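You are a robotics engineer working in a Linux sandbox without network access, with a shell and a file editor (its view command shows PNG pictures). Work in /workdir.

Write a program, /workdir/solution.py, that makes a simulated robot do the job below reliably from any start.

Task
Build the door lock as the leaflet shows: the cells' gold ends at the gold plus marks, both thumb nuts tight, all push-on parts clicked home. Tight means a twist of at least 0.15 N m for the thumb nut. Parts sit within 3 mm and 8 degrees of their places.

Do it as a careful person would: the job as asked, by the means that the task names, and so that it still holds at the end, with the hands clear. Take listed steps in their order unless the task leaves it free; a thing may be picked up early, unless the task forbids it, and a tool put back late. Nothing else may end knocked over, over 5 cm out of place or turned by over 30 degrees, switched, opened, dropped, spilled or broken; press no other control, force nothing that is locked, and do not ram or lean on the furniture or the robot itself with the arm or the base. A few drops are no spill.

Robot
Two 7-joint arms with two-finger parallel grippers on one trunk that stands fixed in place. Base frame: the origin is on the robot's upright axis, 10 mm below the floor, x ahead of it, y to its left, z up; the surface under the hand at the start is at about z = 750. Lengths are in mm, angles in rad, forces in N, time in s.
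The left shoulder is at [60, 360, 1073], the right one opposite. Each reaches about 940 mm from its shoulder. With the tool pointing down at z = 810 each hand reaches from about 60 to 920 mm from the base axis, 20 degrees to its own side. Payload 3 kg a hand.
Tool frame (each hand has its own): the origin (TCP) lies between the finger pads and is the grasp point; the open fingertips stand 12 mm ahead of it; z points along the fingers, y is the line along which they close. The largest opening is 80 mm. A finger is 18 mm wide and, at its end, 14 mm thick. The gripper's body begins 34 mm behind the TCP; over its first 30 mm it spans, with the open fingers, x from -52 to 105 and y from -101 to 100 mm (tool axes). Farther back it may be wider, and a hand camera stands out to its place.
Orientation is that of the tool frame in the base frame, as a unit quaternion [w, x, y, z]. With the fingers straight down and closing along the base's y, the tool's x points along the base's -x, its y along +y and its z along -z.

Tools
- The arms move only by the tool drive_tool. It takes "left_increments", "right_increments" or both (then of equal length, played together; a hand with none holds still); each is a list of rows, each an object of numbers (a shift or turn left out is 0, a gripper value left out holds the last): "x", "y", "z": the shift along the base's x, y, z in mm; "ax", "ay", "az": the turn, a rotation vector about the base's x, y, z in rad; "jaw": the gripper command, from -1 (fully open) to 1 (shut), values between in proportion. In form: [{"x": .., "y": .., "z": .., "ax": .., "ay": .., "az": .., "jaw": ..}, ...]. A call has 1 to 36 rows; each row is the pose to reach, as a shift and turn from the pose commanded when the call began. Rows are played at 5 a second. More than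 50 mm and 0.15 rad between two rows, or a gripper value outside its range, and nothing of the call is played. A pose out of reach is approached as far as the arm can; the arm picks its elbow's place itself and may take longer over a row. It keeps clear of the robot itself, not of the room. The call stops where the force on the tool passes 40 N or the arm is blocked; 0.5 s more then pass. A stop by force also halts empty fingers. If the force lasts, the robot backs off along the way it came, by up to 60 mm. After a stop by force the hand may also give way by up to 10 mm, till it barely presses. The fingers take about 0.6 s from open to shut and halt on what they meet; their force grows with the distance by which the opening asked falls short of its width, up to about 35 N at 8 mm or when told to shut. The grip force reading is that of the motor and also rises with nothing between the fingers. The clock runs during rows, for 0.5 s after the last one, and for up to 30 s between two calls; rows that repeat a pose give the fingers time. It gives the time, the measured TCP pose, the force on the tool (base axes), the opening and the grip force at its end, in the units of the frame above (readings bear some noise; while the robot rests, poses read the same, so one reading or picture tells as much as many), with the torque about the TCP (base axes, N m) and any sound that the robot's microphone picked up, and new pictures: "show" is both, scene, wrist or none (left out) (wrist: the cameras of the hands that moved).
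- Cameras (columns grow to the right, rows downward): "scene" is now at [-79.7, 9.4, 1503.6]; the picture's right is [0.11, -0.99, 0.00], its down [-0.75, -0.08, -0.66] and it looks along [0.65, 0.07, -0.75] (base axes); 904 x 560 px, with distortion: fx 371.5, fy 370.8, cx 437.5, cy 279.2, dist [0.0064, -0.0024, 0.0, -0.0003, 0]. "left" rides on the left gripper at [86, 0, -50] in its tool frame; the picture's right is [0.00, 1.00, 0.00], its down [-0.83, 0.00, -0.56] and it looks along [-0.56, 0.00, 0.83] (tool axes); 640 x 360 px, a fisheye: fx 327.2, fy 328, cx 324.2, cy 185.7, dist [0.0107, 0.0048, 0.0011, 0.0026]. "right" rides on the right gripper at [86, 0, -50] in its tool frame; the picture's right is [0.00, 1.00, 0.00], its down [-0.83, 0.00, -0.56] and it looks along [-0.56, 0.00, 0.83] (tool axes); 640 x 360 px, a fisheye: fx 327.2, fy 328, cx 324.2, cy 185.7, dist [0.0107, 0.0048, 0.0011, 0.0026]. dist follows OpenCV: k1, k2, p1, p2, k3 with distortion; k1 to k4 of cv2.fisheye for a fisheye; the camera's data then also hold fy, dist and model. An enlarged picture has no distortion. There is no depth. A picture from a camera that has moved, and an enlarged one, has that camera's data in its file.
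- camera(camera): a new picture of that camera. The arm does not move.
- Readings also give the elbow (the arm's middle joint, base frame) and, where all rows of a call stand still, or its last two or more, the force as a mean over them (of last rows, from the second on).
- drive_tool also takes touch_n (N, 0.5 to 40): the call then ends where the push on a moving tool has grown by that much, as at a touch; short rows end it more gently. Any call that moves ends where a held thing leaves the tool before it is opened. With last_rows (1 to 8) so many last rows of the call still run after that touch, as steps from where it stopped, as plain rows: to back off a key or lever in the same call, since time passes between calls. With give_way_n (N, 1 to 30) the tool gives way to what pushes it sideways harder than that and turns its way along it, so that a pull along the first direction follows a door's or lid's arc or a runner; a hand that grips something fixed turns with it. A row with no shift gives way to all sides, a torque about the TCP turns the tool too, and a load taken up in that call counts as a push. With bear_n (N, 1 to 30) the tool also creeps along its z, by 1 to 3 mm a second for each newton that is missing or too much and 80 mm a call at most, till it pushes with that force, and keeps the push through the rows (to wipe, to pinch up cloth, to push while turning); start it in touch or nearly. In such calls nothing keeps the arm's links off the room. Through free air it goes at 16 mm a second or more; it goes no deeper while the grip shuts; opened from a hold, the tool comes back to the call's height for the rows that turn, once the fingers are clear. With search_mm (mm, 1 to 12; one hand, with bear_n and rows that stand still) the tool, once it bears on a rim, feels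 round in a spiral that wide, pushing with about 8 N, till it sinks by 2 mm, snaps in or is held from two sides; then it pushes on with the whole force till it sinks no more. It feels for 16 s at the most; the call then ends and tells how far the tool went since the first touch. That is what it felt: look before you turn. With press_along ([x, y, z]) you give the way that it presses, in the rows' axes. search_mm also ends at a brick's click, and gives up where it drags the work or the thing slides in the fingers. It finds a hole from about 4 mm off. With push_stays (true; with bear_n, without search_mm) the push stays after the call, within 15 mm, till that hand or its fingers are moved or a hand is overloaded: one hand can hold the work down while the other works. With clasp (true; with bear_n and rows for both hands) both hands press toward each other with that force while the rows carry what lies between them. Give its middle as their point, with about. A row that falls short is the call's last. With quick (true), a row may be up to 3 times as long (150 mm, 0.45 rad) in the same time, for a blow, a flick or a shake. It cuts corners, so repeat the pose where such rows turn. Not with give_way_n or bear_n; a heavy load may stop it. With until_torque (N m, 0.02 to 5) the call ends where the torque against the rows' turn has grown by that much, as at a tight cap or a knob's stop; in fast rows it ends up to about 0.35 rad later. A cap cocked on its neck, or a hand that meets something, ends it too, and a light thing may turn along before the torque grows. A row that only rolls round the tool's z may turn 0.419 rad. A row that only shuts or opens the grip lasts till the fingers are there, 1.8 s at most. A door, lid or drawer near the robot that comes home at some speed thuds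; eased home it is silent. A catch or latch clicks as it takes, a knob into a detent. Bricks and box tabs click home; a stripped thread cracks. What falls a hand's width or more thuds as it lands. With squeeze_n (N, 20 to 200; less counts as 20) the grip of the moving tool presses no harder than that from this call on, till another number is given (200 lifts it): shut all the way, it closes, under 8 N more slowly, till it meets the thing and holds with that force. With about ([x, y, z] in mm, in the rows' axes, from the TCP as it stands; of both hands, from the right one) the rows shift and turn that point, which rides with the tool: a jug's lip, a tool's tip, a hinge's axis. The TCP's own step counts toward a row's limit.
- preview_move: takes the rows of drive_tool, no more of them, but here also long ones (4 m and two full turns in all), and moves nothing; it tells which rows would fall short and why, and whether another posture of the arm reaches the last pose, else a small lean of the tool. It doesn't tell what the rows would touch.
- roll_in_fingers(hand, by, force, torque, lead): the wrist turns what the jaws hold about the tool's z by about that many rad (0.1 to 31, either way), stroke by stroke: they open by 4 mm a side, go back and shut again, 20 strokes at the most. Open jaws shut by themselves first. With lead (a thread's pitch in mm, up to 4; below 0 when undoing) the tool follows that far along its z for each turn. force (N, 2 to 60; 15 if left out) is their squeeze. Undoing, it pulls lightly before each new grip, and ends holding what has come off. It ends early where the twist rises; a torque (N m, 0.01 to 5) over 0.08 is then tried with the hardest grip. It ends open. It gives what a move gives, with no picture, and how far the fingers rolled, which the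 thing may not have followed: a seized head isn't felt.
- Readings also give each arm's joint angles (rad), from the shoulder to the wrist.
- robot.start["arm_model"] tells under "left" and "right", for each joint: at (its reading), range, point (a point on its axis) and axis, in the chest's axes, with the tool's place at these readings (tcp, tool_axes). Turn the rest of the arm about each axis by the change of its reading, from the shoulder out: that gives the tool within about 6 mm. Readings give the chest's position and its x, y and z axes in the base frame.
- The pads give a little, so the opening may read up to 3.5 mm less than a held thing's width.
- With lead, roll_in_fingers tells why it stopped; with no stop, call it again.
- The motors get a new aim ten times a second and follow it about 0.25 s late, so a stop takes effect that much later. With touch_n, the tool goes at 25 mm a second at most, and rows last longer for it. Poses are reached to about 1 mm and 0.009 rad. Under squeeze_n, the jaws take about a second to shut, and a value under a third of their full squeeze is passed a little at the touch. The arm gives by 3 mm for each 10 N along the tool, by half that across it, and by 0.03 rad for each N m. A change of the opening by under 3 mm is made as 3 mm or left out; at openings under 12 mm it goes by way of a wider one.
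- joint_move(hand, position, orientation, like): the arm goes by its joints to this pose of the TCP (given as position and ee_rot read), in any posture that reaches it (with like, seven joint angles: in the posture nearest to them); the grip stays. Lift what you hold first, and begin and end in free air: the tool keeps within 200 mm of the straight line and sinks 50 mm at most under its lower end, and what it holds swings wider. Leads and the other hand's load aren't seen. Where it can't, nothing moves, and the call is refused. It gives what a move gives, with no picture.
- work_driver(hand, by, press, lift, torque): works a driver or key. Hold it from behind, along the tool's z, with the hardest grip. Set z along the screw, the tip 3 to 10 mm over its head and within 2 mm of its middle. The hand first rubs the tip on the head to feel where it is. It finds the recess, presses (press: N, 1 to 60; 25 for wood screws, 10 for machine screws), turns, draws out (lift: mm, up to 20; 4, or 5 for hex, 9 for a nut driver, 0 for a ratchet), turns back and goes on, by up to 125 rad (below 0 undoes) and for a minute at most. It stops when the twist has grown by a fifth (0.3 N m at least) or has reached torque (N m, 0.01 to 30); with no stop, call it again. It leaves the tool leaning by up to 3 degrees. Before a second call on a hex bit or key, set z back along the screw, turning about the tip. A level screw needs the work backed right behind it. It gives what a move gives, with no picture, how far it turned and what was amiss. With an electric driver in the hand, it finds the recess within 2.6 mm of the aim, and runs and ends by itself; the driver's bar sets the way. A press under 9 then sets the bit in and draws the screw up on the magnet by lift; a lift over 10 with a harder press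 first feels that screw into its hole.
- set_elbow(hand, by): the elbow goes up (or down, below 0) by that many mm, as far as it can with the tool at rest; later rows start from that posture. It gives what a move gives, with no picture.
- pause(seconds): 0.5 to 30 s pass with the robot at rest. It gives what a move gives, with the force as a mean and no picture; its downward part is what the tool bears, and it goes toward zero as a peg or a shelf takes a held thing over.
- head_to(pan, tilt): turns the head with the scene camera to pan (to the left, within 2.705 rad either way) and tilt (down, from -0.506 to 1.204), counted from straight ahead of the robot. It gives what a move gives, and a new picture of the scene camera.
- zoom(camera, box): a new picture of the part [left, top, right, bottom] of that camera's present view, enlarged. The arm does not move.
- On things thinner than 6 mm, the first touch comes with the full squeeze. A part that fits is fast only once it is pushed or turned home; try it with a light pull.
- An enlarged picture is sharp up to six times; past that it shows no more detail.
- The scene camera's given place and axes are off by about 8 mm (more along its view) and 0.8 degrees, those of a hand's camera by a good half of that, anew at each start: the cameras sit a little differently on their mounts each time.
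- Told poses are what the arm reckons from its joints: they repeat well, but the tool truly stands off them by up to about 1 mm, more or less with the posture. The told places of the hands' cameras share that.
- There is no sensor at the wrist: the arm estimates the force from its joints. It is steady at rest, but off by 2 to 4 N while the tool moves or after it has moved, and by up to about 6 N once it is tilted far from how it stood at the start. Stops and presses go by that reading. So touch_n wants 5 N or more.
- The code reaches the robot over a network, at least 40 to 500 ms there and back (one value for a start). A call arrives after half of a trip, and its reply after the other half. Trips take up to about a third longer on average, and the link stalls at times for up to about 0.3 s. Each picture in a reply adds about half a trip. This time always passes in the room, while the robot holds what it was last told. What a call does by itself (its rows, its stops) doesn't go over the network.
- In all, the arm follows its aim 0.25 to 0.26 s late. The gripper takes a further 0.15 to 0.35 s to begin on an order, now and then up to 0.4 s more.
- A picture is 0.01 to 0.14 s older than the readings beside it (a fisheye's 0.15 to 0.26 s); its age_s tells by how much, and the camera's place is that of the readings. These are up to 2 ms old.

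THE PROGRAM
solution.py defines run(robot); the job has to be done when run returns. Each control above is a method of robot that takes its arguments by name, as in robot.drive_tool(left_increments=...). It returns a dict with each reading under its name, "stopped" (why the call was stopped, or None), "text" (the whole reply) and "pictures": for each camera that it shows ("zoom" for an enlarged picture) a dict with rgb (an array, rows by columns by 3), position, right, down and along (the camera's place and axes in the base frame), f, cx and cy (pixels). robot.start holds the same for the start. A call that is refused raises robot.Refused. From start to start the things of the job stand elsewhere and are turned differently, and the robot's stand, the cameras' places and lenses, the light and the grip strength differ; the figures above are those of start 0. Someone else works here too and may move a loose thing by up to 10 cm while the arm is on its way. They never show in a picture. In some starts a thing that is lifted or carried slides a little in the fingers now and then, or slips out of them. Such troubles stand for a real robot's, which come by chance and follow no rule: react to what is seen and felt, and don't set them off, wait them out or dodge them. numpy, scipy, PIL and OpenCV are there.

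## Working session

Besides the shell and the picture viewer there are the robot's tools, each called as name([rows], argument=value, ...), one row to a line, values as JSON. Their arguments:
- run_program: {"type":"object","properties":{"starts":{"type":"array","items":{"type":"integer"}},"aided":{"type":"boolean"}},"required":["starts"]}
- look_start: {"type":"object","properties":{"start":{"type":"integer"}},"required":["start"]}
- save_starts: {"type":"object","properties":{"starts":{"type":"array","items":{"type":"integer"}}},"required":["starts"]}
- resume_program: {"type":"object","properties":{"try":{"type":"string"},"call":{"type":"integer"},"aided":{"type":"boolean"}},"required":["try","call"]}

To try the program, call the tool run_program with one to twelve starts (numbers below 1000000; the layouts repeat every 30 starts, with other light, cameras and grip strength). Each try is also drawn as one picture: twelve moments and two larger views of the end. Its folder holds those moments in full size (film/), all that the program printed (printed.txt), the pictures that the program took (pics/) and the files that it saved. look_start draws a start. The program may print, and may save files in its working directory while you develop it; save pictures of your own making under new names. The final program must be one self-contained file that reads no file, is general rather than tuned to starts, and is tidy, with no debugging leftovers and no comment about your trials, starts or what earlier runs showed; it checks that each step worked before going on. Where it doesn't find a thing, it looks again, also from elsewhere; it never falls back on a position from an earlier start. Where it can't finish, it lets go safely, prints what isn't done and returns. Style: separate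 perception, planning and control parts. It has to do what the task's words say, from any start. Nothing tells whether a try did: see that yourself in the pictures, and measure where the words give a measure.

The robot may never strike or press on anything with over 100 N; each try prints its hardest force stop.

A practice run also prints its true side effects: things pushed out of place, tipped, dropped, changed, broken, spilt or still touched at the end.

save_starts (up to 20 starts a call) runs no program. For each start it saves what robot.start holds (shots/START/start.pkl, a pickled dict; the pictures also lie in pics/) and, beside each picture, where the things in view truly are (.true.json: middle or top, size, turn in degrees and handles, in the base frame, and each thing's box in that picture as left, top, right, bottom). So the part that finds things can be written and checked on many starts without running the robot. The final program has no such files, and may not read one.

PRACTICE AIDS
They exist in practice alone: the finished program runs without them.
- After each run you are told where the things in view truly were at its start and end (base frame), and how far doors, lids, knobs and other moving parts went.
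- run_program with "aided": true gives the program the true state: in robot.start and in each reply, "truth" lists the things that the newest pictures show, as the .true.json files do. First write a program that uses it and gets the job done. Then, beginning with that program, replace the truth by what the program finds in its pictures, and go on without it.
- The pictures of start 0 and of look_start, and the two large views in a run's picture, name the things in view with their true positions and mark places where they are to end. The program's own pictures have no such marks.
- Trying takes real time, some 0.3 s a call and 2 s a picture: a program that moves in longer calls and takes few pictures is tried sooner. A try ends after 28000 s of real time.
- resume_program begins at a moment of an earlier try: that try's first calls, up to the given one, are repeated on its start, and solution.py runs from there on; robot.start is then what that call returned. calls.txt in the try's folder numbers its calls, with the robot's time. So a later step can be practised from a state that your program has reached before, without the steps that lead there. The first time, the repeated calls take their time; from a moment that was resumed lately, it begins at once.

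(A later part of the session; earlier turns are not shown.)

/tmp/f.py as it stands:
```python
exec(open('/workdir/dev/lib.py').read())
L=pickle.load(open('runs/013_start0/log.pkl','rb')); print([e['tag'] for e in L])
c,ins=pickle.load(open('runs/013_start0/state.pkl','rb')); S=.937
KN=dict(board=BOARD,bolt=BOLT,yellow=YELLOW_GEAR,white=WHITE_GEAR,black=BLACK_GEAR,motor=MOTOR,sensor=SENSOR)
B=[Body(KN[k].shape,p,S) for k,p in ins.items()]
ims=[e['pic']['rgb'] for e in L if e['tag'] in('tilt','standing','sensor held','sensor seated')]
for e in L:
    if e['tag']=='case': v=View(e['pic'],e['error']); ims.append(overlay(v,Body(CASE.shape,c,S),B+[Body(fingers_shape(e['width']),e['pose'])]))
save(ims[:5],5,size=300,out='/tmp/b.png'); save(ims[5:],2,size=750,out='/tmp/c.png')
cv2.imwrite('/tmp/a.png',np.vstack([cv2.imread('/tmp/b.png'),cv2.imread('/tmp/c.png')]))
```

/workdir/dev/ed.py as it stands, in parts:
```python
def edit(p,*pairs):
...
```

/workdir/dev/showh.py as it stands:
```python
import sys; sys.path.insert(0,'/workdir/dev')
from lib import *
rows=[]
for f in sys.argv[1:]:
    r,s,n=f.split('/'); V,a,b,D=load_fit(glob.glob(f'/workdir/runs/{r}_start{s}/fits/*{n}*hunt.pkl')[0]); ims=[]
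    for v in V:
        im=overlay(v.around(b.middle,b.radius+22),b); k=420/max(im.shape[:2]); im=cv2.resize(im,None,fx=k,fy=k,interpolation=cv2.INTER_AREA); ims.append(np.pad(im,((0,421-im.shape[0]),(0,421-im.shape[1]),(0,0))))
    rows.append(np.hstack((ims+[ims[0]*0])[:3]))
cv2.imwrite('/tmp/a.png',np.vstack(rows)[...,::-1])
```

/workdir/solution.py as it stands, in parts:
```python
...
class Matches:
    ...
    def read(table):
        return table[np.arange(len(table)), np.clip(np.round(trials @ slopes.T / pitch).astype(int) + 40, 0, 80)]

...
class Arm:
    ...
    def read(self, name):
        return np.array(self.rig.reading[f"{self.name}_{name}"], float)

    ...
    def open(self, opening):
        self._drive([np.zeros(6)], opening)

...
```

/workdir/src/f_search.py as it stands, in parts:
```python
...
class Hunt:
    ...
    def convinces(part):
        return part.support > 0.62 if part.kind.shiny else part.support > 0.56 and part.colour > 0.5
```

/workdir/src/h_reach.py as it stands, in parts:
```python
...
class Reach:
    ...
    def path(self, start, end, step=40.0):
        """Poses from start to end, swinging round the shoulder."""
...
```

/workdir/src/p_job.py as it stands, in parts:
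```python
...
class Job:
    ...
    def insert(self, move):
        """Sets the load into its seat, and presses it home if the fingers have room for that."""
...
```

```bash
sleep 60; wc -l /tmp/h?.txt; grep -hv ^same /tmp/h?.txt | grep -v " 4[2-7]/"; echo; echo "not convincing, sup>0.47 / convincing but marginal"; cat /tmp/h?.txt | awk '{n=NF; if (($(n-7)=="False" && $(n-5)>0.47) || ($(n-7)=="True" && ($(n-5)<0.64 || $(n-4)<0.65))) print}' | sed 's/old.*| //' | sort -k2 | cut -c6-80
```

```text
   65 /tmp/h0.txt
   64 /tmp/h1.txt
  129 total
DIFF 58/394 gear cover old True t2.96 0.78 0.67 | new True t0.18 0.72 0.67 moved 11 3.14 33s

not convincing, sup>0.47 / convincing but marginal
43/183 black gear new True t0.16 0.62 0.98 moved 0 0.00 31s
43/361 gear cover new True t0.30 0.62 0.50 moved 10 3.14 34s
43/368 gear cover new False t0.30 0.60 0.45 moved 10 3.14 35s
43/375 gear cover new True t0.30 0.61 0.59 moved 10 3.14 35s
43/394 gear cover new True t0.30 0.61 0.58 moved 10 3.14 36s
45/1210 battery cover new True t0.35 0.58 0.90 moved 0 0.00 25s
45/1217 battery cover new True t0.35 0.59 0.78 moved 0 0.00 25s
45/1226 battery cover new True t0.35 0.62 0.79 moved 0 0.00 25s
46/140 deadbolt new False t1.96 0.48 0.78 moved 12 3.14 34s
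46/279 deadbolt new True t1.55 0.66 0.64 moved 8 2.58 34s
48/1213 battery cover new True t0.29 0.75 0.61 moved 0 0.00 24s
48/597 thumb nut new False t0.05 0.54 0.97 moved 0 0.05 19s
50/475 thumb nut new False t1.49 0.52 0.81 moved 2 2.93 19s
50/555 thumb nut new False t1.17 0.49 0.79 moved 0 0.00 19s
50/569 thumb nut new False t1.15 0.48 0.77 moved 13 1.50 16s
50/587 thumb nut new False t1.46 0.54 0.79 moved 1 0.02 17s
55/233 black gear new True t0.51 0.63 1.00 moved 0 0.00 32s
56/733 knob new True t1.19 0.69 0.56 moved 0 0.00 14s
58/198 black gear new True t0.43 0.63 0.98 moved 0 0.00 20s
58/925 cell new False t0.06 0.50 0.91 moved 2 0.09 16s
58/932 cell new False t0.05 0.52 0.84 moved 1 3.13 15s
58/960 cell new True t0.02 0.57 0.98 moved 2 0.09 12s
```

```bash
cd /workdir && python - <<'E'
import sys; sys.path.insert(0,'dev')
from ed import edit
edit('src/f_search.py',"part.support > 0.56 and part.colour > 0.5","part.support > 0.56 and part.colour > 0.4")
E
OMP_NUM_THREADS=1 timeout 400 python dev/fuzz.py 14,15,16,17,33,34,35,36,52,53,54,55,71,72,73,74,7,18,26 | cut -c1-150; dev/mk.sh trace; rm -rf dev/src_041; cp -r src dev/src_041
```

```text
14 cell ok [32 13 24] t0.2 set c15 5s | [  9 160   7] t0.0 seat c3 0s
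15 cell ok [ -1 -80   7] t0.0 set c5 6s | [  24 -141    7] t0.0 seat c3 0s
16 cell ok [179  29   7] t0.0 seat c4 0s
17 cell ok [167 -14   7] t0.0 seat c3 0s
33 cell ok [155 124   7] t0.0 seat c4 0s
34 cell ok [  94 -118    7] t0.0 seat c3 0s
35 cell ok [149   3   7] t0.0 seat c3 0s
36 cell ok [124 -36   7] t0.0 set c5 4s | [  89 -144    7] t0.0 seat c3 0s
52 cell ok [ 92 146   8] t0.0 seat c8 0s
53 cell ok [  64 -115    6] t0.0 seat c3 0s
54 cell ok [ 37 -87   7] t0.0 set c4 5s | [  27 -141    7] t0.0 seat c4 0s
55 cell ok [71 73  8] t0.0 set c7 8s | [159 119   8] t0.0 seat c3 0s
71 cell ok [77 14 14] t0.0 set c8 33s | [ 90 127   7] t0.0 seat c3 0s
72 cell ok [ 76 -32  18] t0.3 set c16 4s | [120 133   7] t0.0 seat c3 0s
73 cell ok [48 19 25] t0.2 set c17 7s | [ 58 152   8] t0.0 seat c3 0s
74 cell DRAG [52 14 13] t0.0 drag c5 54s
7 gear cover ok [-109   88   26] t0.2 set c18 1s | [-223  119   12] t0.0 seat c2 0s
18 battery cover ok [26 86 32] t0.4 set c15 1s | [227 142  12] t0.0 seat c2 0s
26 gear cover ok [-94  16  41] t0.4 set c17 1s | [-271   69   13] t0.0 seat c2 0s
```

```bash
cd /workdir && cat dev/mk.sh && wc -l src/*.py solution.py && diff -rq src dev/src_041; ls runs | tail -5; cat dev/resume.txt 2>/dev/null
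```

```text
#!/bin/bash
# mk.sh [devfile...] : solution.py = src + dev files
cd /workdir; cat src/*.py > solution.py; for f in "$@"; do cat dev/$f.py >> solution.py; done
   122 src/a_head.py
   288 src/b_shape.py
   240 src/c_parts.py
   281 src/d_view.py
   200 src/e_survey.py
    84 src/f_calib.py
   143 src/f_search.py
   146 src/g_scene.py
   422 src/h_reach.py
   195 src/m_control.py
   429 src/p_job.py
  2653 solution.py
  5203 total
040_start55
040_start56
040_start57
040_start58
040_start59
/workdir/runs/036_start156/state/660.pkl
```

```bash
cd /workdir && cat dev/trace.py && dev/mk.sh trace && python -c "import ast;ast.parse(open('solution.py').read())"
```

```text
# ---- dev tracing (not part of the final program) ----
import pickle, sys, time, os, traceback
np.set_printoptions(precision=2, suppress=True, linewidth=200)
_T = dict(n=0, job=None, t0=time.time(), k=0); _log = open('trace.txt', 'w', buffering=1); os.makedirs('fits', exist_ok=True); os.makedirs('state', exist_ok=True)
_print = print
def log(*a): _print(f"#{_T['n']} {_T['job'].rig.reading['clock']:.0f}s", *a, file=_log)
def print(*a):
    log(*a)
    if not str(a[0]).startswith('  '): _print(f"#{_T['n']}", str(a[0]).replace('Setback in fitting the', '')[:60]) if not str(a[0]).startswith('Setback') else None
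_KN = {k.name: k for k in list(globals().values()) if isinstance(k, Kind)}
def _name(shape): return next((k.name for k in _KN.values() if k.shape is shape), 'lock' if isinstance(shape, Group) else '?')
class _Robot:
    def __init__(s, r): s.r, s.start, s.Refused = r, r.start, r.Refused
    def __getattr__(s, name):
        def f(**a):
            out = getattr(s.r, name)(**a); _T['n'] += 1
            ex = [l for l in out['text'].split('\n') if l.startswith(('heard', 'stopped')) and 'changed by as much' not in l]
            if ex: log('   !', name, ' | '.join(ex)[:250])
            if out.get('stopped') and a.get('touch_n') == 10: h = 'left' if 'left_increments' in a else 'right'; log('   touched', [m.aim[:3, 3] + [a[h + '_increments'][-1][k] for k in 'xyz'] - out[h + '_position'] for m in _T['job'].arms.values() if m.name == h][0].round(1), _T['job'].rig.reading[h + '_ft_force'], out[h + '_ft_force'], out['stopped'])
            if any('left the tool' in l for l in ex): L = _T['job'].load; log('   DROP', L and L.part.kind.name, out[(L.arm.name if L else 'left') + '_position'])
            if 'truth' in out: _T['truth'] = out['truth']
            return out
        return f
_fit = fit_body
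def _keep(tag, views, body, out, spreads, frame):
    j = _T['job']; f = f"fits/{_T['n']:04d}_{tag}.pkl"
    V = [(dict(v.picture, rgb=cv2.imencode('.jpg', v.rgb, [1, 93])[1]), v.camera.mount_error, v.camera.white.copy(), [(_name(b.shape), b.pose, b.scale, b.shape.boxes[2][0][1] * 2 if _name(b.shape) == '?' else 0) for b in v.blockers]) for v in views]
    pickle.dump(dict(views=V, name=_name(body.shape), start=body.pose, end=out.pose, scale=body.scale, spreads=spreads, frame=frame, filled={j.scene.seats.index(s): y for s, y in j.scene.filled.items()}), open(f, 'wb'))
def fit_body(views, body, spreads, frame=None):
    out, share = _fit(views, body, spreads, frame); fr = sys._getframe(1)
    if fr.f_code.co_name in ('<genexpr>', '<listcomp>', 'sighting'): fr = fr.f_back
    if fr.f_code.co_qualname.startswith(('Job.', 'Scene.')):
        F = pose(body.position, body.pose[:3, :3]) if frame is None else frame; d = offset(F, out.pose @ inverse(body.pose) @ F)
        log('    ', fr.f_code.co_name, _name(body.shape), d[:3].round(1), (d[3:] * 1e3).round().astype(int), 'sup', round(share, 2)); _keep(fr.f_code.co_name, views, body, out, spreads, frame)
    return out, share
_spot = spot_again
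def spot_again(view, part):
    p = _spot(view, part)
    d = offset(part.body.pose, p.body.pose); log('     spot', part.kind.name, d[:3].round(1), round(d[5] * 1e3), 'sup', round(p.support, 2), 'col', round(p.colour, 2)); _keep('spot', [view], part.body, p.body, None, None)
    return p
def _wrap(cls, name, before=None, after=None):
    f = getattr(cls, name)
    def g(self, *a, **k):
        s = before(self, *a) if before else None
        r = f(self, *a, **k)
        if after: after(self, s, r, *a)
        return r
    setattr(cls, name, g)
def _state(j, seat):
    s = j.scene; log('==', j.scene.seats.index(seat), seat.kind.name, f"real {time.time() - _T['t0']:.0f}")
    pickle.dump(dict(seat=s.seats.index(seat), level=s.level, scale=s.scale, lock=s.lock.body.pose, filled={s.seats.index(k): y for k, y in s.filled.items()},
        parts=[(p.kind.name, p.body.pose) for p in [s.lock] + s.loose], boxes=[(b.shape.boxes, b.pose) for b in s.leaflet + s.clutter], rim=s.table_rim, n=_T['n'],
        head=(j.head.camera.mount_error, j.head.camera.white), reading={k: v for k, v in j.rig.reading.items() if k != 'pictures'},
        arms={a.name: (a.camera.mount_error, a.camera.white, a.aim, a.mount, dict(a.lens, rgb=a.lens['rgb'].shape)) for a in j.arms.values()}), open(f"state/{_T['n']}.pkl", 'wb'))
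_wrap(Job, 'install', _state)
_wrap(Job, 'carry_out', lambda j, m: log('  move', m.part.kind.name, j.arms[m.reach].name, m.part.body.position.round(), '->', 'seat' if m.seat else m.goal[:3, 3].round(), 'lean', round(norm(lean_of(m.part.body.pose @ m.grip.pose)), 2), 'cost', round(m.cost, 1), 'weak', round(m.grip.weakness, 1), 'w', round(m.grip.width), 'tilt', round(tilt_of(m.part.body.pose), 2), round(tilt_of(m.goal), 2)))
_wrap(Job, 'take', None, lambda j, s, r, m: log('     took', r, 'width', round(j.arms[m.reach].width - m.grip.width, 1), j.arms[m.reach].read('grasp_force')))
def _home():
    f = sys._getframe(1)
    while f and 'home' not in f.f_locals: f = f.f_back
    return f and f.f_locals['home']
_wrap(Arm, 'sink', lambda a, *_: log('       over', (a.pose - _home())[:3, 3].round(1)), lambda a, s, r, *_: log('     sunk', _T['job'].load.part.kind.name, r, (a.pose - _home())[:3, 3].round(1)))
_wrap(Job, 'survey', None, lambda j, s, r: log('  survey', len(j.scene.loose), 'of', len(j.scene.seats) - len(j.scene.filled), 'lock', round(j.scene.lock.merit, 2), [(p.kind.name, round(float(p.merit), 2)) for p in j.scene.loose if p.merit < 1.3]))
_wrap(Job, 'get_ready', None, lambda j, s, r: log('  ready', len(j.scene.loose), round(j.scene.level, 1), round(j.scene.scale, 3), [s.place[3] > 0 for s in j.scene.seats if s.kind is CELL], [(p.kind.name, round(float(p.merit), 2)) for p in j.scene.loose if p.merit < 1.3]))
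_wrap(Arm, 'twist', None, lambda a, s, r, t: log('     twist', r, a.rig.reading['stopped'], a.rig.reading.get('fingers rolled'), a.rig.reading.get('strokes'), a.read('joint angles')))
_wrap(Arm, 'settle', lambda a: a.read('joint angles'), lambda a, s, r: log('     settle', a.name, s, a.read('joint angles') if (s != a.read('joint angles')).any() else ''))
def _pack(v): return (dict(v.picture, rgb=cv2.imencode('.jpg', v.rgb, [1, 95])[1]), v.camera.mount_error, v.camera.white.copy(), [(_name(b.shape), b.pose, b.scale, b.shape.boxes[2][0][1] * 2 if _name(b.shape) == '?' else 0) for b in v.blockers])
def _hunted(h, t, r, point):
    j = _T['job']; log('  hunt', h.kind.name, point[:2].round(), f'{time.process_time() - t:.0f}s', r and f'at {(r.body.middle - Z * h.level).round()} tilt {tilt_of(r.body.pose):.2f} sup {r.support:.2f} col {r.colour:.2f}')
    pickle.dump(dict(views=[_pack(v) for v in h.views], name=h.kind.name, start=h.last.pose, end=(r.body if r else h.last).pose, found=r.support > .4, scale=h.last.scale, point=point, level=h.level, known=[(_name(b.shape), b.pose) for b in h.known],
        filled={j.scene.seats.index(s): y for s, y in j.scene.filled.items()}), open(f"fits/{_T['n']:04d}_hunt.pkl", 'wb'))
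_wrap(Hunt, 'near', lambda *a: time.process_time(), _hunted)
_wrap(Job, 'sighting_pose', None, lambda j, s, r, tool, p: norm(offset(tool, r)) > 1 and log('     sighting', offset(tool, r)[1].round()))
def _touch(tag):
    def after(a, s, r, *args):
        h = _home(); log('      ', tag, round(float(args[0]), 1), r, (a.pose - (s if h is None else h))[:3, 3].round(1), a.read('ft_force'))
    return after
_wrap(Arm, 'feel_round', None, lambda a, s, r: log('       feel 0 None', (a.pose - _home())[:3, 3].round(1), a.read('ft_force'), [l for l in a.rig.reading['text'].splitlines() if 'first touch' in l or 'search' in l][:1]))
_wrap(Arm, 'lower', lambda a, d: a.aim, _touch('lower')); _wrap(Arm, 'press', lambda a, d: a.aim, _touch('press'))
def _restore(robot):
    D = pickle.load(open(open('/workdir/dev/resume.txt').read().strip(), 'rb'))
    robot.start = dict(D['reading'], pictures={n: dict(v[4], rgb=np.zeros(v[4]['rgb'], np.uint8)) for n, v in D['arms'].items()})
    j = _T['job'] = Job(robot); s = j.scene; _T['n'] = D['n']
    for a in j.arms.values(): a.camera.mount_error, a.camera.white, a.aim, a.mount = D['arms'][a.name][:4]
    j.head.camera.mount_error, j.head.camera.white = D['head']
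    s.level, s.scale, s.table_rim, s.seats = D['level'], D['scale'], D['rim'], leaflet_seats([1, -1, 1, -1])
    P = [Part(_KN[n], Body(_KN[n].shape, p, s.scale)) for n, p in D['parts']]; s.lock, s.loose = P[0], P[1:]
    B = [Body(Shape().box(*np.c_[b[0][0], b[0][1]].ravel(), show=''), p) for b, p in D['boxes']]; s.leaflet, s.clutter = B[:1], B[1:]
    s.filled = {s.seats[k]: y for k, y in D['filled'].items()}; s._remodel()
    j.get_ready = lambda: None; inst = j.install
    j.install = lambda seat: None if s.seats.index(seat) < D['seat'] else inst(seat)
    return j
def run(robot):
    robot = _Robot(robot)
    j = _T['job'] = _restore(robot) if robot.start.get('clock', 1) > 0 else Job(robot)
    if 'HOOK' in globals(): HOOK(j)
    if 'STOP' in globals():
        inst = j.install; j.install = lambda seat: inst(seat) if j.scene.seats.index(seat) < STOP else None
    try: j.run()
    except Exception: log(traceback.format_exc()); _print(traceback.format_exc()[-400:])
    log('end real', round(time.time() - _T['t0']))
```

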